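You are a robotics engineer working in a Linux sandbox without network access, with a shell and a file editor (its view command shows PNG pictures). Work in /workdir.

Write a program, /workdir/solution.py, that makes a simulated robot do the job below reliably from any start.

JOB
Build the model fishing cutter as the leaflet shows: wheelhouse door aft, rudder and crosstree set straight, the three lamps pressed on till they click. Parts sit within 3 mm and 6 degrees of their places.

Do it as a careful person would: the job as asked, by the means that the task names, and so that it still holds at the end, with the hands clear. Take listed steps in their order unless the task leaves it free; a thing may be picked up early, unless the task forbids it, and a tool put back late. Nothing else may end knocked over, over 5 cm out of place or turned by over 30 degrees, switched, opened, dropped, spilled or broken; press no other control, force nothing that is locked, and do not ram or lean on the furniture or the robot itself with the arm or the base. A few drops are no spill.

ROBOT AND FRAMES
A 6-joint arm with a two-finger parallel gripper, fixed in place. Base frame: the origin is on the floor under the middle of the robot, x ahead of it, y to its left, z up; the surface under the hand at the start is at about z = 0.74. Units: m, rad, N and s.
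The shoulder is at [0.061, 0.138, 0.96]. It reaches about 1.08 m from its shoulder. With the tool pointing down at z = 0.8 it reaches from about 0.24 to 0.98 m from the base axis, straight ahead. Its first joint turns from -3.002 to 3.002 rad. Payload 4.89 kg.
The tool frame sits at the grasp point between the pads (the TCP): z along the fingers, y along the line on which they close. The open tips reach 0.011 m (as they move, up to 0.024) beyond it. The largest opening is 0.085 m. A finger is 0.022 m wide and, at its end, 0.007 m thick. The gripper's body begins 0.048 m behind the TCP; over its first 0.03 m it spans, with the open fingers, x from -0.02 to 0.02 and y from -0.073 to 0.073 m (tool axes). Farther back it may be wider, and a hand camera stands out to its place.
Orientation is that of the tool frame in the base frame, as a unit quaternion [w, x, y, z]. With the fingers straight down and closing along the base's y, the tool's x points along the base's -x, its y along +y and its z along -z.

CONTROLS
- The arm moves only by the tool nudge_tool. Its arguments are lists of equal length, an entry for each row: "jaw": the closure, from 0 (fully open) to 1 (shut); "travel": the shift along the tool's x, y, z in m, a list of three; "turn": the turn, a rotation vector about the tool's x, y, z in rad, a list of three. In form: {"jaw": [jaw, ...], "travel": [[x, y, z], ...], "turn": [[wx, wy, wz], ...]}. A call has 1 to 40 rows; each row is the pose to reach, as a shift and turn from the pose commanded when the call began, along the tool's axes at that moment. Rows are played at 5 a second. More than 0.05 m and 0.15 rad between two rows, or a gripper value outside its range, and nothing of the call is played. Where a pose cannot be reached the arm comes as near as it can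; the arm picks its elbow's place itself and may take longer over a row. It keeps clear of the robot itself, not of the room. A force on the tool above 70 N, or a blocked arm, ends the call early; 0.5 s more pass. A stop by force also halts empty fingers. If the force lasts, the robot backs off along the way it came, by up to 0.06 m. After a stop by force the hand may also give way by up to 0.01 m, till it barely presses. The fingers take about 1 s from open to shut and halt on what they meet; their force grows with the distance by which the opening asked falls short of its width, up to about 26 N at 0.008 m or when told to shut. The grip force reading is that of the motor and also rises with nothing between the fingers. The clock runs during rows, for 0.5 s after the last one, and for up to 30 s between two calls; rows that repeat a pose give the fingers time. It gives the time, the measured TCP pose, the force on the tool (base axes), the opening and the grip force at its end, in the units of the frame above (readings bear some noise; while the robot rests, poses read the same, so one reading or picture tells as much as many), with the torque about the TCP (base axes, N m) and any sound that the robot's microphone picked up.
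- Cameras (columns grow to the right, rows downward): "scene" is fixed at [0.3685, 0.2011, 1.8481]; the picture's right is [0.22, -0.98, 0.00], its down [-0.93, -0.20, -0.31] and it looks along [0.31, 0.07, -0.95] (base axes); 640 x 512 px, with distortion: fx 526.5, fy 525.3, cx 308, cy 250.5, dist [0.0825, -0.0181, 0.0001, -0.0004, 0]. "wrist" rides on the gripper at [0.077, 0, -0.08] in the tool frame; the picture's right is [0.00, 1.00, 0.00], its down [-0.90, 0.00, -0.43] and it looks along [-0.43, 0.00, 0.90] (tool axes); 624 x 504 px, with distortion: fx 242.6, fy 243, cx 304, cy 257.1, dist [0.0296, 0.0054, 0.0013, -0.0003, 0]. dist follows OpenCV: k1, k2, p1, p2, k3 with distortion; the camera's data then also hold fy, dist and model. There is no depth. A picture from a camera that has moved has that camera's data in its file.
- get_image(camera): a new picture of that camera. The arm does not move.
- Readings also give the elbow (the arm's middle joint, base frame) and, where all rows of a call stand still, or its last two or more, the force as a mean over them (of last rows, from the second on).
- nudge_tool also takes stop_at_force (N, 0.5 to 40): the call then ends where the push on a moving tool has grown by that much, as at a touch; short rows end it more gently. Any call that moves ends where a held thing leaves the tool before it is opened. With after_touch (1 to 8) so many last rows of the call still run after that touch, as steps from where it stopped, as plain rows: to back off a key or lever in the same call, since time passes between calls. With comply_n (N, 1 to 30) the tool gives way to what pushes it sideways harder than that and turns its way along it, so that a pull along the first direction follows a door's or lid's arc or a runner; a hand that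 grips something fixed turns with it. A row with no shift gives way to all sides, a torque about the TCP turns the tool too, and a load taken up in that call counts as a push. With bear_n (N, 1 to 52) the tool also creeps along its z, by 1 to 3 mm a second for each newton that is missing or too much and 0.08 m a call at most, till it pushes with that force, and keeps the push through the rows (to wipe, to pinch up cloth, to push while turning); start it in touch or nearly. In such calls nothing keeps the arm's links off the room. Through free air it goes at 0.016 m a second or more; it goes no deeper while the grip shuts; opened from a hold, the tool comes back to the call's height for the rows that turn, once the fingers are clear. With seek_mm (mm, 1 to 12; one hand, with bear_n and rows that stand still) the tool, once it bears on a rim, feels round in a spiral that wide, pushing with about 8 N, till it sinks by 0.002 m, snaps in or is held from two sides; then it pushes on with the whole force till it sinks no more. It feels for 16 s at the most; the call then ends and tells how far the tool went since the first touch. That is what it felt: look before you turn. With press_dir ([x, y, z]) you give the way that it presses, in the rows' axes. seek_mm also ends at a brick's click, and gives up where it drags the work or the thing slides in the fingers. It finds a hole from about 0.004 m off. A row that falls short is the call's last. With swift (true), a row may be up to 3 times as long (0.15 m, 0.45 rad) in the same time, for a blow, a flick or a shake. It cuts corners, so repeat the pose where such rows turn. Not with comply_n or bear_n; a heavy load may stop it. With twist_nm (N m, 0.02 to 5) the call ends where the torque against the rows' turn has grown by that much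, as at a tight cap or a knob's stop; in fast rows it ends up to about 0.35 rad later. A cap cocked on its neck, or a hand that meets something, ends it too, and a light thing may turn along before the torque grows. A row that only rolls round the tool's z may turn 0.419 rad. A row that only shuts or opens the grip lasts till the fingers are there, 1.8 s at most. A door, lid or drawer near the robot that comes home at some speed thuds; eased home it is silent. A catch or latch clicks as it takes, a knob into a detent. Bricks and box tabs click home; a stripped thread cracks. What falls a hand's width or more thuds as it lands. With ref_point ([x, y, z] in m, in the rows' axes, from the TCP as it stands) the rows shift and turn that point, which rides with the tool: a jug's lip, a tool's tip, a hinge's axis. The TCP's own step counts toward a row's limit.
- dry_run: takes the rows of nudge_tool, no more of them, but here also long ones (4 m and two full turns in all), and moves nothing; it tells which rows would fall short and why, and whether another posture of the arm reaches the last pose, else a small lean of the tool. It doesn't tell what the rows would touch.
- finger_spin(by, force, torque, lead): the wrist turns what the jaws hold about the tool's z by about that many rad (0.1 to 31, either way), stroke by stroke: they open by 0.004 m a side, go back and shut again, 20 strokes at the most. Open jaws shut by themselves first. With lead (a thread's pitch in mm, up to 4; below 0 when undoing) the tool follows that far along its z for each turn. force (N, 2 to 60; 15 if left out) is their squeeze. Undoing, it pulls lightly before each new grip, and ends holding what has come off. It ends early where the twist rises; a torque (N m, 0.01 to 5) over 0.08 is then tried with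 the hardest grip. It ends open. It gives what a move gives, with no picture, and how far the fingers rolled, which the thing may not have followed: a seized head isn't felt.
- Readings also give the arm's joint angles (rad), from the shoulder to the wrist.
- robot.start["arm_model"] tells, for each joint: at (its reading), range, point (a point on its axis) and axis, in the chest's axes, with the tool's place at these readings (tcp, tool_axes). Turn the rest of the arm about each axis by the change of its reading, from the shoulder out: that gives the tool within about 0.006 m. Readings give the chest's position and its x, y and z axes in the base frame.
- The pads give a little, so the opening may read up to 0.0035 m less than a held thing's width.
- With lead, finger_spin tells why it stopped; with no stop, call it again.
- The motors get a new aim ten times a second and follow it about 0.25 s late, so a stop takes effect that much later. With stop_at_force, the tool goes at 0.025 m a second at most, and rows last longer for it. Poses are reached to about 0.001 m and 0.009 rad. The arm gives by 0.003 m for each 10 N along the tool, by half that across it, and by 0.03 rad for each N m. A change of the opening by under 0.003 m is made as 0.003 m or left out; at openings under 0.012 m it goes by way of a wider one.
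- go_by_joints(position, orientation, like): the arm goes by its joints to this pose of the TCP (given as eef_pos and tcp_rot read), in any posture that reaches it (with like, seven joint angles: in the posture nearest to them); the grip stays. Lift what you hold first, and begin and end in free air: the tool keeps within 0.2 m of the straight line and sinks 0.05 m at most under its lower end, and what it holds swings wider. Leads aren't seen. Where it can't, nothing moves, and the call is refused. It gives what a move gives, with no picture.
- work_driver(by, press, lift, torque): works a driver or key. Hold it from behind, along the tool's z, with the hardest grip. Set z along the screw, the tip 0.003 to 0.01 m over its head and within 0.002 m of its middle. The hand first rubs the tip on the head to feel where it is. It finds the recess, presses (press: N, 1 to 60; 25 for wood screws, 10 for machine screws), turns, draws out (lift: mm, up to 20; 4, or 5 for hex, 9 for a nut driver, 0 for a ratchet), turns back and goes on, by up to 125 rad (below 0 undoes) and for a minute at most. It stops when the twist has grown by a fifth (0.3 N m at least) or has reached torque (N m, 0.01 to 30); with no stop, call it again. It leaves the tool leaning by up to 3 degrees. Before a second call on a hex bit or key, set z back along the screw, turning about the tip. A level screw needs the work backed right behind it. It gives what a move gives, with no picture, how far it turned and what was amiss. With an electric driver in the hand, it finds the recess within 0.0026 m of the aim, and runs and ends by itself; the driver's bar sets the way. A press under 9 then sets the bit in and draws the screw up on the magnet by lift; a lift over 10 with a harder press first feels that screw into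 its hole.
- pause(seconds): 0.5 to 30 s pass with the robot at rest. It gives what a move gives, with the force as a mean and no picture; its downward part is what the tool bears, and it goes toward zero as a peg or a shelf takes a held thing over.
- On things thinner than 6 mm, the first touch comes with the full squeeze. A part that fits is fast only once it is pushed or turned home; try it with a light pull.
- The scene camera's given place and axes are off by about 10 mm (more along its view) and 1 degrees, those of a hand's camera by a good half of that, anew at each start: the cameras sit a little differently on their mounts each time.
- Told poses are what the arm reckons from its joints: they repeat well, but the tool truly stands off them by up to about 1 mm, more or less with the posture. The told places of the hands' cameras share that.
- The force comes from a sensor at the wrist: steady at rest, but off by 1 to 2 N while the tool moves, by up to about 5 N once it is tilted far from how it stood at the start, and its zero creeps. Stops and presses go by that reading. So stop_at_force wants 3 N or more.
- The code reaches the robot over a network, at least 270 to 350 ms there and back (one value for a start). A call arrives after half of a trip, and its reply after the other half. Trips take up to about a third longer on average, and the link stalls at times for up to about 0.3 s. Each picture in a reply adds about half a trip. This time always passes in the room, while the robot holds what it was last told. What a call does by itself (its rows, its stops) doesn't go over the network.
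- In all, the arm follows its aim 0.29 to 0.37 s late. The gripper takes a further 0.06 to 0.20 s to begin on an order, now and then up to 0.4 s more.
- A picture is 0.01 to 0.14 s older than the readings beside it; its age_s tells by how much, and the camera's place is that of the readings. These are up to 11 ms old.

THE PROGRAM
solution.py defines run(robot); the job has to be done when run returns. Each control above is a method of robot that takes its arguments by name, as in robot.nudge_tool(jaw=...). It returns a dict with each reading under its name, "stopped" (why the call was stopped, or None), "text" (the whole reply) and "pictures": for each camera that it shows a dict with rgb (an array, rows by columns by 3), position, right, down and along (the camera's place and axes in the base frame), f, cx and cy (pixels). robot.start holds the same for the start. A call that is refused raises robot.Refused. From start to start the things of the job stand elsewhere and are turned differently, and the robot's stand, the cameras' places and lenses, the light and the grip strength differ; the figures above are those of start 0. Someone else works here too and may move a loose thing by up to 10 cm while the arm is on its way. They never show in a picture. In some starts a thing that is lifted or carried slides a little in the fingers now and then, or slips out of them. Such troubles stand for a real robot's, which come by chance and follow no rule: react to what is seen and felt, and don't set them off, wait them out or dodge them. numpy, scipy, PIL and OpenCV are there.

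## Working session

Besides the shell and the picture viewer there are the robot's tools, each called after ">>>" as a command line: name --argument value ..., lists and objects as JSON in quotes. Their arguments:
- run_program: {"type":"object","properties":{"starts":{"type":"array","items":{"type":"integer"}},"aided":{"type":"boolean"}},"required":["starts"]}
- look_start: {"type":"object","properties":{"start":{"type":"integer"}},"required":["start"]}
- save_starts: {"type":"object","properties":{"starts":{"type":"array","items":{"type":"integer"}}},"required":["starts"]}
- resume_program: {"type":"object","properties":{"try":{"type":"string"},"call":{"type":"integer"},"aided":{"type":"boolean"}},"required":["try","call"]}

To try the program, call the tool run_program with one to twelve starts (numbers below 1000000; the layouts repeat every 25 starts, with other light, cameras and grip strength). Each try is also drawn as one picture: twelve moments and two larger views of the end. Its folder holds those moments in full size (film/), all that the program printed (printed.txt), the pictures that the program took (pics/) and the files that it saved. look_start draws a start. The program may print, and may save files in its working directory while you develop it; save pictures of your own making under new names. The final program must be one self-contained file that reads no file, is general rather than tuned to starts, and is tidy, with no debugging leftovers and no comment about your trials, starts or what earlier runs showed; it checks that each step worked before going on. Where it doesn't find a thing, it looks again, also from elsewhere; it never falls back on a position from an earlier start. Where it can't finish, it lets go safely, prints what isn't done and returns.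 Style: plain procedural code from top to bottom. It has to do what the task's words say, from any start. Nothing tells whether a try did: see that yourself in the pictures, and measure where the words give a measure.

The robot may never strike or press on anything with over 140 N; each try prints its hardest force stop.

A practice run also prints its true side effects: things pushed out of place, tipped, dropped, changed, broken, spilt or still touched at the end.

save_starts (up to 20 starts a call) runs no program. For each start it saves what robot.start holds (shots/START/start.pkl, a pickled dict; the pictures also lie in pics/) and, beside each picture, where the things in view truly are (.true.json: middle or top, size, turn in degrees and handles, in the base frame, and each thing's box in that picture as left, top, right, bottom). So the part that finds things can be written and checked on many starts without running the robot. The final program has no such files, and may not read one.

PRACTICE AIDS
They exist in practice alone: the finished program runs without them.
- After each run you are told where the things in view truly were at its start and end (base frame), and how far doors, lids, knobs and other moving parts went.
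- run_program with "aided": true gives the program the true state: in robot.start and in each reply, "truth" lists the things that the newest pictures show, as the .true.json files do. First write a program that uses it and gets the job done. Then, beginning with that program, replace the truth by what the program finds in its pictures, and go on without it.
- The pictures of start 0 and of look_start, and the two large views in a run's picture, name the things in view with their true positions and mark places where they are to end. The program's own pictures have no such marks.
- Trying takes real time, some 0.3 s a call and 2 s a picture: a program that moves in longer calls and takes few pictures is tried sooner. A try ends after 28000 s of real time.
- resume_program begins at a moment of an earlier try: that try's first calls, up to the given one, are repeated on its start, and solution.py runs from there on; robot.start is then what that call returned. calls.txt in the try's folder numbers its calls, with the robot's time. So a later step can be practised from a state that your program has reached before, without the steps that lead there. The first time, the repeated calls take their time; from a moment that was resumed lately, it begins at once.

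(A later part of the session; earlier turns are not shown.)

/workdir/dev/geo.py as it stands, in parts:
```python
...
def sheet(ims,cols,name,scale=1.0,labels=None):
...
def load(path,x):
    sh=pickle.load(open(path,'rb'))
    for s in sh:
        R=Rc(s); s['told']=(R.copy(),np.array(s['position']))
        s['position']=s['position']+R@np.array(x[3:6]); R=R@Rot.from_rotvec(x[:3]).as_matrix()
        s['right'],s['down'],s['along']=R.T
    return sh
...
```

View /workdir/v/a.png

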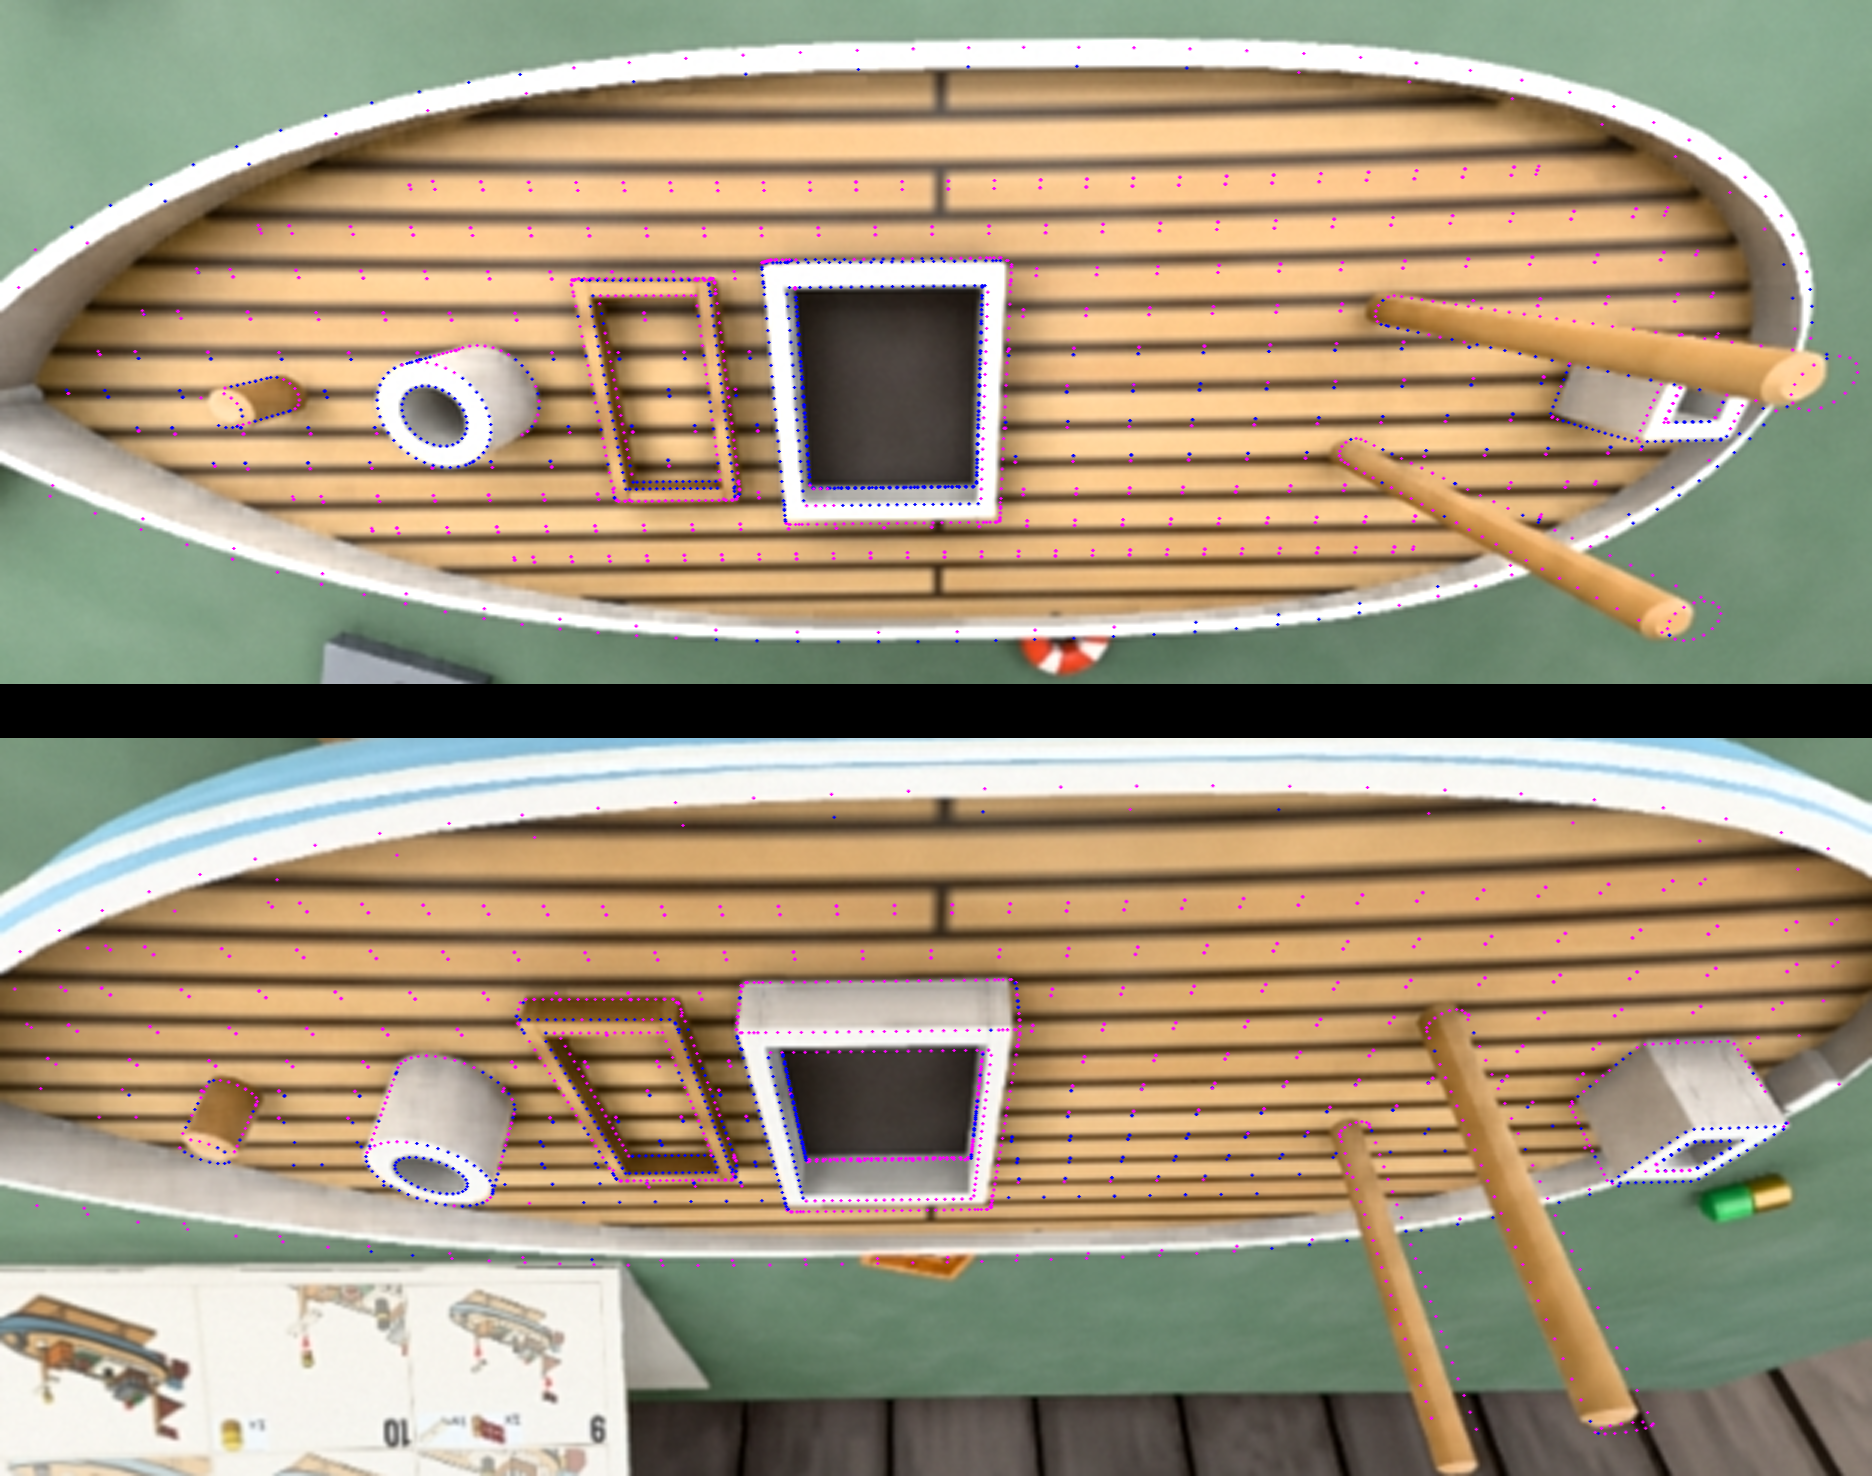

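```bash
cd /workdir; ls; ls dev v runs; cat dev/p0_head.py; cat dev/p1_models.py
```

```text
dev
pics
runs
shots
solution.py
start0
v
dev:
ba.py
dv.py
geo.py
p0_head.py
p1_models.py
p2_see.py
t1.py
x1.py
x2.py
x3.py
x4.py
xlib.py

runs:
002_start1
003_start0
004_start11
005_start11
006_start11
007_start11

v:
a.png
b.png
leaf.png
m0.png
m1.png
"""Builds the model fishing cutter. Lengths are in mm, angles in rad, poses are 4 x 4 matrices."""
import itertools

import cv2
import numpy as np
from scipy.interpolate import CubicSpline
from scipy.spatial import ConvexHull
from scipy.spatial.transform import Rotation

# ---------------------------------------------------------------- poses


def pose(shift=(0, 0, 0), turn=(0, 0, 0)):
    T = np.eye(4)
    T[:3, :3] = cv2.Rodrigues(np.array(turn, float))[0]
    T[:3, 3] = shift
    return T


def inverse(T):
    return np.linalg.inv(T)


def carry(T, points):
    return np.asarray(points, float) @ T[:3, :3].T + T[:3, 3]


def turn_of(T):
    return Rotation.from_matrix(T[:3, :3]).as_rotvec()


def heading(T):
    return np.arctan2(T[1, 0], T[0, 0])


def wrap(angle):
    return (angle + np.pi) % (2 * np.pi) - np.pi


def length(v):
    return np.linalg.norm(v, axis=-1)


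def unit(v):
    return v / (length(v)[..., None] + 1e-12)


def shifted(T, by):
    return pose(by) @ T


# ---------------------------------------------------------------- shapes made of convex solids

FACES = 14
VAGUE = (np.nan, np.nan, np.nan)


def edge(a, b, radius=0.0):
    """Samples along a line: point, direction, and the radius of the tube whose outline they mark."""
    a, b = np.array(a, float), np.array(b, float)
    n = int(np.clip(length(b - a) / 1.5, 1, 24))
    points = a + (b - a) * (np.arange(n)[:, None] + 0.5) / n
    return np.c_[points, np.tile(unit(b - a), (n, 1)), np.full(n, radius)]


def circle(x, y, z, r, radius=0.0):
    a = np.linspace(0, 2 * np.pi, int(np.clip(5 * r, 16, 40)), endpoint=False)
    return np.c_[x + r * np.cos(a), y + r * np.sin(a), z + 0 * a, -np.sin(a), np.cos(a), 0 * a, radius + 0 * a]


def solid(corners, colour, edges=None):
    corners = np.array(corners, float)
    hull = ConvexHull(corners)
    planes = hull.equations[np.unique(hull.equations.round(3), axis=0, return_index=True)[1]]
    if edges is None:
        on = np.abs(corners @ planes[:, :3].T + planes[:, 3]) < 1e-3
        pairs = itertools.combinations(range(len(corners)), 2)
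        edges = [edge(corners[i], corners[j]) for i, j in pairs if np.sum(on[i] & on[j]) > 1]
    if colour is VAGUE:
        edges = []
    planes = np.vstack([planes, np.tile([0, 0, 0, -1e3], (FACES - len(planes), 1))])
    return dict(corners=corners, planes=planes, colour=colour, edges=np.vstack([np.zeros((0, 7))] + edges))


def block(x0, x1, y0, y1, z0, z1, colour):
    return solid(list(itertools.product((x0, x1), (y0, y1), (z0, z1))), colour)


def slab(x, half_x, half_y, z0, z1, colour):
    return block(x - half_x, x + half_x, -half_y, half_y, z0, z1, colour)


def plate(outline, half_y, colour):
    return solid([(x, y, z) for x, z in outline for y in (-half_y, half_y)], colour)


def rod(x, y, r, z0, z1, colour):
    a = np.arange(12) * np.pi / 6
    corners = [(x + r * np.cos(t), y + r * np.sin(t), z) for t in a for z in (z0, z1)]
    edges = [circle(x, y, z1, r)]
    if z1 - z0 > 1:
        edges += [circle(x, y, z0, r), edge((x, y, z0), (x, y, z1), r), edge((x, y, z0), (x, y, z1), -r)]
    return solid(corners, colour, edges)


def bore(x, y, r, z, colour=(30, 25, 20)):
    return rod(x, y, r, z - 0.1, z + 0.05, colour)


def tray(x, half_x, half_y, wall, z0, z1, colour):
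    return [block(x - half_x, x - half_x + wall, -half_y, half_y, z0, z1, colour),
            block(x + half_x - wall, x + half_x, -half_y, half_y, z0, z1, colour),
            block(x - half_x, x + half_x, -half_y, wall - half_y, z0, z1, colour),
            block(x - half_x, x + half_x, half_y - wall, half_y, z0, z1, colour)]


def shape(solids):
    low = np.array([s["corners"].min(0) for s in solids])
    high = np.array([s["corners"].max(0) for s in solids])
    return dict(solids=solids, planes=np.array([s["planes"] for s in solids]),
                middles=(low + high) / 2, radii=length(high - low) / 2,
                colours=np.array([s["colour"] for s in solids], float),
                edges=np.vstack([s["edges"] for s in solids]),
                middle=(low.min(0) + high.max(0)) / 2, radius=length(high.max(0) - low.min(0)) / 2)


# ---------------------------------------------------------------- the kit

CLOTH = (100, 135, 105)
WHITE, WOOD, TEAK, DARK = (235, 235, 230), (220, 175, 120), (190, 125, 50), (30, 25, 20)
BRASS, RED, BLUE, ORANGE = (185, 150, 40), (205, 45, 35), (140, 190, 220), (215, 130, 40)
DECK_Z = 82.0
RAIL = [(-182, 0, 91), (-176, 18, 90.5), (-155, 38, 90), (-110, 55, 89), (-50, 61.5, 88.5), (10, 62, 89),
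        (70, 58, 91), (120, 46, 95), (165, 25, 99), (195, 1.5, 102)]


def hull_body():
    mirrored = [(x, -y, z) for x, y, z in RAIL[:0:-1]] + RAIL
    spline = CubicSpline(np.arange(len(mirrored)), mirrored)
    t = np.linspace(0, len(mirrored) - 1, 55)
    outer = spline(t)
    inner = outer + 2.8 * unit(np.cross(spline(t, 1), (0, 0, 1)))
    solids = []
    for i in range(len(t) - 1):
        top = np.array([outer[i], outer[i + 1], inner[i], inner[i + 1]])
        middle, along = spline((t[i] + t[i + 1]) / 2), spline((t[i] + t[i + 1]) / 2, 1)
        marks = [edge(p - unit(along), p + unit(along)) for p in (outer[i], middle, inner[i])]
        solids.append(solid(np.vstack([top, top * (0.98, 0.98, 0) + (0, 0, DECK_Z - 1)]), WHITE, marks))
    side = outer[len(t) // 2:]
    for a, b in zip(side[:-3:3], side[3::3]):
        rim = np.array([(p[0] * 0.98, s * p[1] * 0.98, DECK_Z) for p in (a, b) for s in (1, -1)])
        solids.append(solid(np.vstack([rim, rim - (0, 0, 1)]), WOOD, []))
        solids.append(solid(np.vstack([rim - (0, 0, 0.5), rim * (0.95, 0.7, 0.4)]), VAGUE))
    for y in np.arange(-5, 6) * 8.2:
        x = side[side[:, 1] > abs(y) + 5, 0]
        solids.append(block(x.min() + 4, x.max() - 4, y - 0.7, y + 0.7, DECK_Z - 0.1, DECK_Z + 0.03, (110, 80, 55)))
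    return solids + [slab(0, 118, 42, 0, 9, VAGUE), slab(0, 75, 30, 9, 40, VAGUE), block(-188, 170, -3, 3, 18, 70, VAGUE),
                     block(190, 200, -3, 3, 70, 104, VAGUE), block(-187, -177, -3, 3, 60, 92, VAGUE)]


def lamp(colour):
    return shape([rod(0, 0, 7, 0, 11, BRASS), rod(0, 0, 7.5, 11, 24, colour), bore(0, 0, 3.3, 0, (70, 45, 15))])


def lifebuoy():
    solids = []
    for i in range(16):
        ends = [pose(turn=(0, 0, (i + k) * np.pi / 8)) for k in (0, 1)]
        section = [(11.3 + 5 * np.cos(a), 0, 5 + 5 * np.sin(a)) for a in np.arange(8) * np.pi / 4]
        a, b = (carry(T, (11.45, 0, 5)) for T in ends)
        solids.append(solid(np.vstack([carry(T, section) for T in ends]), WHITE if i % 4 == 0 else RED,
                            [edge(a, b, 5), edge(a, b, -5)]))
    return shape(solids)


SHAPES = {
    "hull": shape(hull_body() + tray(5.5, 24.5, 27.5, 4.5, DECK_Z, 94, WHITE) + tray(56.5, 14, 24, 3, DECK_Z, 87, TEAK) + [
        slab(5.5, 20, 23, DECK_Z, 82.5, (65, 58, 55)),
        rod(95.5, 0, 10.5, DECK_Z, 103, WHITE), bore(95.5, 0, 6, 103, (110, 110, 105)),
        slab(-152.5, 8.3, 8.3, DECK_Z, 103, WHITE), slab(-152.5, 4.5, 4.5, 102.9, 103.05, (100, 100, 95)),
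        rod(140.5, 0, 3.7, DECK_Z, 97, WOOD), rod(-192.5, 0, 6.5, 46, 76, BRASS), bore(-192.5, 0, 3.4, 76),
        rod(-102.5, 15.5, 3, DECK_Z, 162, WOOD), rod(-102.5, -15.5, 3, DECK_Z, 162, WOOD)]),
    "casing": shape([slab(0, 50, 28, 0, 24, WHITE), rod(32, 0, 3.7, 24, 40, WOOD),
                     bore(-22, 15.5, 3.5, 24, (100, 100, 95)), bore(-22, -15.5, 3.5, 24, (100, 100, 95))]),
    "wheelhouse": shape([slab(0, 23.5, 24.5, 0, 40, (165, 100, 50)), bore(0, 15.5, 3.5, 40), bore(0, -15.5, 3.5, 40),
                         block(-24, -23, -9, 9, 2, 35, WHITE)]),
    "roof": shape([slab(0, 28, 29, 0, 9, (125, 128, 140)), bore(0, 15.5, 3.5, 9), bore(0, -15.5, 3.5, 9)]),
    "funnel": shape([rod(0, 0, 9.5, 0, 30, DARK), rod(0, 0, 10, 30, 40, (230, 190, 30)), rod(0, 0, 9.5, 40, 48, (50, 50, 52)),
                     bore(0, 0, 4.3, 48, (10, 10, 10))]),
    "hatch": shape([slab(0, 19, 22, 0, 8, VAGUE), slab(0, 25, 28, 8, 15, (65, 135, 85)), rod(0, 0, 5, 15, 31, WOOD)]),
    "box": shape([slab(0, 10, 20, 0, 4, VAGUE), slab(0, 14, 24, 4, 15, ORANGE), slab(0, 8, 18, 15, 16, VAGUE)] + tray(0, 14, 24, 3, 15, 23, ORANGE)),
    "capstan": shape([rod(0, 0, 12, 0, 5, (70, 72, 80)), rod(0, 0, 9, 5, 18, (70, 72, 80)), rod(0, 0, 11.5, 18, 25, (100, 103, 115)), bore(0, 0, 4.2, 25, (10, 10, 10))]),
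    "crosstree": shape([slab(0, 7, 34, 0, 9, WHITE), bore(0, 0, 3.6, 9, (100, 100, 95))]),
    "lifebuoy": lifebuoy(),
    "red lamp": lamp((225, 50, 45)), "green lamp": lamp((45, 180, 80)), "yellow lamp": lamp((230, 210, 60)),
    "rack": shape([block(-70, 35, -196, 24, 0, 10, WOOD), rod(0, 0, 10.5, 10, 30, WOOD), block(-8.3, 8.3, -65.8, -49.2, 10, 30, WOOD),
                   rod(0, -113.5, 6, 10, 26, WOOD), rod(0, -170.5, 6.5, 10, 70, WOOD)]),
    "main mast": shape([rod(0, 0, 6, 0, 104, TEAK), rod(0, 0, 3, 104, 140, WHITE)]),
    "mizzen mast": shape([slab(0, 4, 4, 0, 18, TEAK), rod(0, 0, 5.7, 18, 120, TEAK), rod(0, 0, 3, 120, 137, TEAK),
                          plate([(-5, 51), (-66, 56), (-5, 115)], 0.8, (185, 80, 40)), plate([(-5, 46), (-70, 52), (-70, 56), (-5, 50)], 2, VAGUE)]),
    "flag": shape([rod(0, 0, 6.8, 0, 31, WOOD), block(-43, -6.5, -1, 1, 1.5, 30, RED), block(-43.2, -6.5, -1.2, 1.2, 13.5, 18.5, WHITE),
                   block(-22.3, -17.7, -1.25, 1.25, 1.2, 30.3, WHITE)]),
    "rudder": shape([block(-31, 6, -6, 6, 0, 20, BLUE), plate([(-9, 0), (-31, 0), (-45, -15), (-45, -54), (-9, -54)], 2.5, (130, 35, 25)),
                     rod(0, 0, 3, -25, 0, VAGUE)]),
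}
```

```bash
cd /workdir; cat dev/p2_see.py; cat dev/dv.py; cat dev/t1.py; cat dev/xlib.py
```

```text
# ---------------------------------------------------------------- what a camera should see

TABLE_Z = 740.0


def thing(kind, at, on=None):
    """on is what the pose is given in: None for the base frame, "hand", or another thing."""
    return dict(kind=kind, shape=SHAPES.get(kind), pose=at, on=on)


def where(item, view=None):
    if item["on"] is None:
        return item["pose"]
    if isinstance(item["on"], str):
        return view["hand"] @ item["pose"]
    return where(item["on"], view) @ item["pose"]


def pixels(view, points):
    p = carry(inverse(where(view["camera"], view)), points)
    depth = np.maximum(p[..., 2], 1.0)
    x, y = np.clip(p[..., 0] / depth, -3, 3), np.clip(p[..., 1] / depth, -3, 3)
    (k1, k2, p1, p2, k3), r = view["dist"], x * x + y * y
    gain = 1 + r * (k1 + r * (k2 + r * k3))
    u = x * gain + 2 * p1 * x * y + p2 * (r + 2 * x * x)
    v = y * gain + p1 * (r + 2 * y * y) + 2 * p2 * x * y
    uv = np.stack([u, v], -1) * np.diag(view["lens"])[:2] + view["lens"][:2, 2]
    return np.where((p[..., 2:] > 10) & (r[..., None] < 4), uv, -1e3)


def rays(view, uv):
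    flat = cv2.undistortPoints(np.array(uv, float).reshape(-1, 1, 2), view["lens"], view["dist"]).reshape(-1, 2)
    return unit(np.c_[flat, np.ones(len(flat))] @ where(view["camera"], view)[:3, :3].T)


def eye(view):
    return where(view["camera"], view)[:3, 3]


def at_height(view, uv, z):
    d = rays(view, uv)
    return eye(view) + d * ((z - eye(view)[2]) / np.minimum(d[:, 2], -0.05))[:, None]


def in_picture(view, uv, border=2):
    h, w = view["rgb"].shape[:2]
    return np.all((uv > border) & (uv < (w - 1 - border, h - 1 - border)), axis=-1)


def colour_at(view, uv):
    flat = np.asarray(uv, np.float32).reshape(-1, 2)
    rows = np.resize(flat, (len(flat) // 1000 + 1, 1000, 2))
    found = cv2.remap(view["rgb"], rows, None, cv2.INTER_LINEAR, borderMode=cv2.BORDER_REPLICATE)
    return found.reshape(-1, 3)[:len(flat)].reshape(np.shape(uv)[:-1] + (3,))


def cast(view, directions, things):
    """Distance, colour and index of the thing (-1 for the table) that each ray from the camera meets."""
    origin = eye(view)
    depth = (TABLE_Z - 1.5 - origin[2]) / np.minimum(directions[:, 2], -1e-3)
    colour = np.tile(np.array(CLOTH, float), (len(directions), 1))
    owner = np.full(len(directions), -1)
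    for k, item in enumerate(things):
        body, T = item["shape"], where(item, view)
        to = carry(T, body["middle"]) - origin
        near = np.flatnonzero((directions @ to) ** 2 > to @ to - body["radius"] ** 2)
        if not len(near):
            continue
        o, d = (origin - T[:3, 3]) @ T[:3, :3], directions[near] @ T[:3, :3]
        to = body["middles"] - o
        ray, part = np.nonzero((d @ to.T) ** 2 > np.sum(to * to, 1) - body["radii"] ** 2)
        normals = body["planes"][:, :, :3]
        slope = (normals[part] @ d[ray, :, None])[:, :, 0] + 1e-12
        t = -(normals @ o + body["planes"][:, :, 3])[part] / slope
        entries = np.where(slope < 0, t, -np.inf)
        face, enter = entries.argmax(1), entries.max(1)
        hit = np.flatnonzero((enter < np.where(slope > 0, t, np.inf).min(1)) & (enter > 0) & (enter < depth[near[ray]]))
        hit = hit[np.argsort(-enter[hit])]
        upward = normals[part[hit], face[hit]] @ T[2, :3]
        seen = near[ray[hit]]
        depth[seen], owner[seen] = enter[hit], k
        colour[seen] = body["colours"][part[hit]] * (0.68 + 0.32 * np.maximum(upward, -0.5))[:, None]
    return depth, colour, owner


def outline(view, item, things):
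    """The item's edges that should show: own coordinates, normal in the picture, step in colour across."""
    T, samples = where(item, view), item["shape"]["edges"]
    points, along = carry(T, samples[:, :3]), samples[:, 3:6] @ T[:3, :3].T
    across = np.cross(along, unit(points - eye(view)))
    points = points + unit(across) * samples[:, 6:]
    index = np.flatnonzero(in_picture(view, pixels(view, points), 4) & (length(across) > 0.15))
    points, along, sight = points[index], along[index], points[index] - eye(view)
    side = unit(across[index]) * length(sight)[:, None] / view["lens"][0, 0]
    depth, colour, _ = cast(view, unit(np.vstack([sight, sight - side, sight + side])), things + view["fingers"])
    n = len(index)
    step = colour[2 * n:] - colour[n:2 * n]
    good = (depth[:n] > length(sight) - 1.5) & (np.nan_to_num(length(step)) > 25)
    uv = pixels(view, points)
    normal = unit(pixels(view, points + along * 0.1) - uv)[:, ::-1] * (1, -1)
    normal *= np.sign(np.sum(normal * (pixels(view, points + side) - uv), 1))[:, None]
    return dict(points=carry(inverse(T), points[good]), uv=uv[good], normal=normal[good], step=step[good], index=index[good])


def edge_strength(view, uv, normal, step):
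    change = colour_at(view, uv + normal) - colour_at(view, uv - normal)
    wanted = np.sum(change * unit(step), -1)
    return (wanted - 0.25 * length(change - wanted[..., None] * unit(step))) / (0.5 * length(step) + 25)


def snap(view, edges, reach):
    """How far along its normal each edge really lies in the picture, and how clear it is there."""
    offsets = np.arange(-reach - 1, reach + 1.01, 0.5)
    normal = edges["normal"][:, None]
    strength = edge_strength(view, edges["uv"][:, None] + normal * offsets[:, None], normal, edges["step"][:, None])
    before, here, after = strength[:, :-2], strength[:, 1:-1], strength[:, 2:]
    peaks = np.where((here >= before) & (here > after), np.minimum(here, 1.2), 0) * np.exp(-0.5 * (offsets[1:-1] / reach) ** 2)
    rows, best = np.arange(len(peaks)), peaks.argmax(1)
    a, b, c = before[rows, best], here[rows, best], after[rows, best]
    offset = offsets[best + 1] + np.clip(0.25 * (a - c) / np.minimum(a - 2 * b + c, -1e-6), -0.5, 0.5)
    return offset, np.where((peaks[rows, best] > 0) & (b > 0.12), np.minimum(b, 1.0), 0)


def fit(views, shown, free, things, reaches=(5, 3, 2, 1.5)):
    """Moves the free things, each given with six standard deviations in its own axes, till the edges of the
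    shown things lie on those in the views. Returns the share of each shown thing's edges that was found."""
    first = [item["pose"] for item, _ in free]
    spread = np.array([s for _, s in free], float).ravel()
    used, x = np.flatnonzero(spread), np.zeros(np.count_nonzero(spread))

    def settle(values):
        full = np.zeros(len(spread))
        full[used] = values * spread[used]
        for (item, _), T, v in zip(free, first, full.reshape(-1, 6)):
            item["pose"] = T @ pose(v[:3], v[3:])

    def misses(values):
        settle(values)
        return np.concatenate([np.sum((pixels(v, carry(where(item, v), e["points"])) - e["uv"]) * e["normal"], 1) - offset
                               for v, item, e, offset, _ in matches])

    for reach in reaches:
        matches = []
        for view, item in itertools.product(views, shown):
            edges = outline(view, item, things)
            matches.append((view, item, edges) + snap(view, edges, reach))
        trust = np.concatenate([m[4] for m in matches])
        miss = misses(x)
        slopes = np.array([(misses(x + 1e-3 * e) - miss) / 1e-3 for e in np.eye(len(x))]).reshape(len(x), -1).T
        step = np.zeros(len(x))
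        for scale in (reach / 2, reach / 3, reach / 4, reach / 4):
            weight = trust / (1 + ((miss + slopes @ step) / scale) ** 2) / scale ** 2 / 4
            weighted = slopes.T * weight
            step = -np.linalg.solve(weighted @ slopes + np.eye(len(x)), weighted @ miss + x)
        x = x + step
    found = (np.abs(misses(x)) < 1.0) & (trust > 0)
    owner = np.concatenate([np.full(len(m[3]), i % len(shown)) for i, m in enumerate(matches)])
    return [found[owner == i].sum() / max(np.sum(owner == i), 20) for i in range(len(shown))]

import pickle, sys, time, json
src=''.join(open('/workdir/dev/'+f).read() for f in ('p0_head.py','p1_models.py','p2_see.py'))
exec(compile(src,'core','exec'))
np.set_printoptions(precision=2, suppress=True, linewidth=200)
from geo import sheet
NOM=np.eye(4); NOM[:3,:3]=np.array([[0,-0.9029,-0.4299],[1,0,0],[0,-0.4299,0.9029]]); NOM[:3,3]=(77,0,-80)
NOM[:3,:3]=Rotation.from_matrix(NOM[:3,:3]).as_matrix()
def cloth(rgb):
    p=rgb[::4,::4].reshape(-1,3).astype(float); g=(p[:,1]>1.1*p[:,0])&(p[:,1]>1.1*p[:,2])&(p[:,1]>45)
    return np.median(p[g],0)
def mkview(s,cam):
    T=np.eye(4); T[:3,:3]=Rotation.from_matrix(np.array([s['right'],s['down'],s['along']]).T).as_matrix(); T[:3,3]=np.array(s['position'])*1000
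    fing=[dict(kind='f',shape=shape([block(-16,16,41,75,-60,14,VAGUE),block(-16,16,-75,-41,-60,14,VAGUE)]),pose=np.eye(4),on='hand')]
    return dict(hand=T@inverse(NOM),camera=cam,lens=np.array([[s['f'],0,s['cx']],[0,s['fy'],s['cy']],[0,0,1.]]),dist=np.array(s['dist'],float),
        rgb=(s['rgb']*(np.array(CLOTH)/cloth(s['rgb']))).astype('f4'),raw=s['rgb'],fingers=fing,tag=s.get('tag'))
def flat(x,y,yaw,z=740): return pose((x,y,z),(0,0,np.radians(yaw)))
def overlay(v,shown,things,k=3,pad=15,box=None,reach=2):
    E=[outline(v,t,things) for t in shown]
    uv=np.vstack([e['uv'] for e in E]+[np.zeros((0,2))])
    if box is None:
        if len(uv)==0: uv=np.array([[100,100.]])
        lo=np.maximum(uv.min(0)-pad,0).astype(int); hi=(uv.max(0)+pad).astype(int)
    else: lo,hi=np.array(box[:2]),np.array(box[2:])
    raw=v['raw'] if 'raw' in v else np.clip(v['rgb'],0,255).astype('u1')
    im=cv2.resize(raw[lo[1]:hi[1],lo[0]:hi[0]],None,fx=k,fy=k,interpolation=cv2.INTER_CUBIC).copy()
    for e in E:
        o,w=snap(v,e,reach)
        for p,a,b in zip(e['uv'],o,w):
            q=(p-lo+0.5)*k-0.5
            cv2.circle(im,(int(q[0]*8),int(q[1]*8)),8,(0,0,255) if (b>0 and abs(a)<1) else (255,0,255),-1,cv2.LINE_AA,3)
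    return im
def render(v,things):
    h,w=v['rgb'].shape[:2]; uv=np.stack(np.meshgrid(np.arange(w),np.arange(h)),-1).reshape(-1,2); out=[]
    for i in range(0,len(uv),20000): out.append(cast(v,rays(v,uv[i:i+20000]),things+v['fingers'])[1])
    return np.clip(np.nan_to_num(np.vstack(out),nan=0),0,255).reshape(h,w,3).astype('u1')
from dv import *
sh=pickle.load(open('../runs/004_start11/shots.pkl','rb'))
cam=thing('camera',NOM@pose((-1.38,0.16,17.32),(0.0009,0.006,0.0104)),'hand')
V=[mkview(s,cam) for s in sh]
hull=thing('hull',flat(713,-132,-90))
t=time.time(); print(fit([V[7]],[hull],[(hull,(5,5,1,0,0,0.05))],[hull]),hull['pose'][:3,3],np.degrees(heading(hull['pose'])),time.time()-t)
sheet([overlay(V[7],[hull],[hull],3),overlay(V[25],[hull],[hull],3)],1,'a.png')
import numpy as np, cv2, pickle, time
from scipy.spatial.transform import Rotation as Rot
np.set_printoptions(precision=4, suppress=True, linewidth=200)
S = {}
def note(r):
    if 'eef_pos' in r: S['r'] = r
    if 'eef_pos' in r:
        S['p'] = np.array(r['eef_pos'], float)
        w, x, y, z = r['tcp_rot']
        S['R'] = Rot.from_quat([x, y, z, w]).as_matrix()
    return r
def begin(robot):
    S['robot'] = robot; S['jaw'] = 0.0; S['shots'] = []
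    note(robot.start)
def tool(yaw, pitch=0.0, roll=0.0):
    """fingers down; tool x (camera side) points along yaw; pitch leans the fingers away from the camera side"""
    c, s = np.cos(yaw), np.sin(yaw)
    R = np.array([[c, s, 0], [s, -c, 0], [0, 0, -1.0]])
    return R @ Rot.from_rotvec([0, -pitch, 0]).as_matrix() @ Rot.from_rotvec([roll, 0, 0]).as_matrix()
def move(p, R=None, jaw=None, step=0.04, ang=0.14, hold=1, **kw):
    p = np.array(p, float)
    R = S['R'] if R is None else R
    if jaw is not None: S['jaw'] = jaw
    for _ in range(5):
        d = S['R'].T @ (p - S['p']); w = Rot.from_matrix(S['R'].T @ R).as_rotvec()
        n = int(max(1, np.ceil(np.linalg.norm(d) / step), np.ceil(np.linalg.norm(w) / ang)))
        f = [min(1, (i + 1) / n) for i in range(n + hold)][:40]
        r = note(S['robot'].nudge_tool(jaw=[S['jaw']] * len(f), travel=[(d * a).tolist() for a in f], turn=[(w * a).tolist() for a in f], **kw))
        if f[-1] >= 1 or r['stopped']: break
    if r['stopped']: print('stopped:', r['stopped'])
    return r
def shot(tag, cam='wrist'):
    r = note(S['robot'].get_image(camera=cam))
    pic = dict(r['pictures'][cam]); pic.update(tag=tag, p=S['p'].copy(), R=S['R'].copy(), truth=r.get('truth'), width=r.get('width'), q=r.get('joint angles'))
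    S['shots'].append(pic)
    return pic
def dump():
    pickle.dump(S['shots'], open('shots.pkl', 'wb'))
CAM = np.array([0.077, 0, -0.08])
def cam_at(c, R):
    return np.array(c) - R @ CAM
def ik(p, R):
    W = np.array(p) - 0.242 * R[:, 2] - np.array([0.06, 0, 0.96])
    r = np.hypot(W[0], W[1])
    q1 = np.arctan2(W[1], W[0]) - np.arcsin(0.134 / r)
    y1 = np.array([-np.sin(q1), np.cos(q1), 0])
    u = np.cross(R[:, 2], y1); u /= np.linalg.norm(u)
    V = W - 0.1 * u - 0.134 * y1
    q7 = np.arctan2(np.cross(-u, R[:, 0]) @ R[:, 2], -u @ R[:, 0])
    return np.linalg.norm(V), q7
def ok(p, R):
    d, q7 = ik(p, R)
    return 0.25 < d < 0.808 and abs(q7) < 2.9
def yawof(R):
    return np.arctan2(R[1, 1], R[0, 1]) + np.pi / 2
def travel(p, R, zs=1.0):
    if S['p'][2] < zs - 0.01:
        q = np.r_[S['p'][:2], zs]
        while ik(q, S['R'])[0] > 0.805: q[:2] *= 0.99
        move(q, hold=0)
    a = ik(S['p'], S['R'])[1]; b = ik(p, R)[1]
    top = np.r_[p[:2], max(zs, p[2])]
    while ik(top, R)[0] > 0.805: top[:2] *= 0.99
    if abs(a - b) > 2.0:
        mid = (S['p'] + top) / 2
        Rm = S['R'] @ Rot.from_rotvec([0, 0, (b - a) / 2]).as_matrix()
        Rm = tool(yawof(Rm))
        while ik(mid, Rm)[0] > 0.805: mid[:2] *= 0.99
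        move(mid, Rm, hold=0)
    move(top, R, hold=0)
    return move(p, R, hold=2)
def view(t, yaw, pitch, dist, off=0.0):
    """camera dist from t; t appears off rad above the picture's centre"""
    R = tool(yaw, pitch); a = np.radians(25.5) - off
    d = R @ np.array([-np.sin(a), 0, np.cos(a)])
    return cam_at(np.array(t) - d * dist, R), R
```

```bash
cd /workdir/dev; cat geo.py; cat > t2.py <<'E'
from dv import *
sh=pickle.load(open('../runs/004_start11/shots.pkl','rb'))
ims=[sh[i]['rgb'] for i in (7,25,28,30)]
sheet(ims,2,'a.png')
E
python t2.py
```

```text
import numpy as np, cv2, pickle, json
np.set_printoptions(precision=4, suppress=True, linewidth=200)
def Kd(p): return np.array([[p['f'],0,p['cx']],[0,p['fy'],p['cy']],[0,0,1.]]), np.array(p['dist'],float)
def Rc(p):
    R=np.array([p['right'],p['down'],p['along']],float).T
    u,s,v=np.linalg.svd(R); return u@v
def ray(p,uv):
    K,d=Kd(p); x=cv2.undistortPoints(np.array(uv,float).reshape(-1,1,2),K,d).reshape(-1,2)
    r=np.c_[x,np.ones(len(x))]@Rc(p).T
    return r/np.linalg.norm(r,axis=1)[:,None]
def onz(p,uv,z):
    r=ray(p,uv); c=np.array(p['position']); return c+r*((z-c[2])/r[:,2])[:,None]
def proj(p,X):
    K,d=Kd(p); Y=(np.array(X,float).reshape(-1,3)-p['position'])@Rc(p)
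    return cv2.projectPoints(Y,np.zeros(3),np.zeros(3),K,d)[0].reshape(-1,2)
def sheet(ims,cols,name,scale=1.0,labels=None):
    out=[]
    for i,a in enumerate(ims):
        a=cv2.resize(a,None,fx=scale,fy=scale,interpolation=cv2.INTER_CUBIC if scale>1 else cv2.INTER_AREA).copy()
        if labels is not None: cv2.putText(a,str(labels[i]),(5,20),0,0.6,(255,255,0),2)
        out.append(a)
    h=max(a.shape[0] for a in out); w=max(a.shape[1] for a in out)
    out=[cv2.copyMakeBorder(a,0,h-a.shape[0],0,w-a.shape[1],0) for a in out]
    while len(out)%cols: out.append(np.zeros_like(out[0]))
    cv2.imwrite('/workdir/v/'+name,np.vstack([np.hstack(out[i:i+cols]) for i in range(0,len(out),cols)])[:,:,::-1])
from scipy.spatial.transform import Rotation as Rot
def load(path,x):
    sh=pickle.load(open(path,'rb'))
    for s in sh:
        R=Rc(s); s['told']=(R.copy(),np.array(s['position']))
        s['position']=s['position']+R@np.array(x[3:6]); R=R@Rot.from_rotvec(x[:3]).as_matrix()
        s['right'],s['down'],s['along']=R.T
    return sh
def frame(x,y,z,yaw):
    return Rot.from_euler('z',yaw,degrees=True).as_matrix(),np.array([x,y,z])
def rect(s,F,axis,val,a,b,k=5,grid=10):
    """plane axis=val (mm) in frame F; a,b ranges in mm; k px per mm"""
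    A=np.arange(a[0],a[1],1/k); B=np.arange(b[1],b[0],-1/k)
    AA,BB=np.meshgrid(A,B); V=np.full_like(AA,val)
    P={'z':(AA,BB,V),'y':(AA,V,BB),'x':(V,AA,BB)}[axis]
    X=np.stack(P,-1).reshape(-1,3)/1000@F[0].T+F[1]
    K,d=Kd(s); Y=(X-s['position'])@Rc(s); x=Y[:,0]/Y[:,2]; y=Y[:,1]/Y[:,2]; r=x*x+y*y; g=1+d[0]*r+d[1]*r*r
    u=(x*g+2*d[2]*x*y+d[3]*(r+2*x*x))*K[0,0]+K[0,2]; v=(y*g+d[2]*(r+2*y*y)+2*d[3]*x*y)*K[1,1]+K[1,2]
    im=cv2.remap(s['rgb'],u.reshape(AA.shape).astype('f4'),v.reshape(AA.shape).astype('f4'),cv2.INTER_CUBIC)
    o=im.copy()
    for t in range(int(np.ceil(a[0]/grid)*grid),int(a[1]),grid):
        c=int(round((t-a[0])*k)); cv2.line(o,(c,0),(c,o.shape[0]),(0,0,255),1); cv2.putText(im,str(t),(c+2,im.shape[0]-4),0,0.4,(255,0,255),1); cv2.putText(o,str(t),(c+2,im.shape[0]-4),0,0.4,(255,0,255),1)
    for t in range(int(np.ceil(b[0]/grid)*grid),int(b[1]),grid):
        c=int(round((b[1]-t)*k)); cv2.line(o,(0,c),(o.shape[1],c),(0,0,255),1); cv2.putText(im,str(t),(2,c-2),0,0.4,(255,0,255),1); cv2.putText(o,str(t),(2,c-2),0,0.4,(255,0,255),1)
    return cv2.addWeighted(im,0.7,o,0.3,0)
X11=[0.0009,0.006,0.0104,-0.00138,0.00016,0.01732]
```

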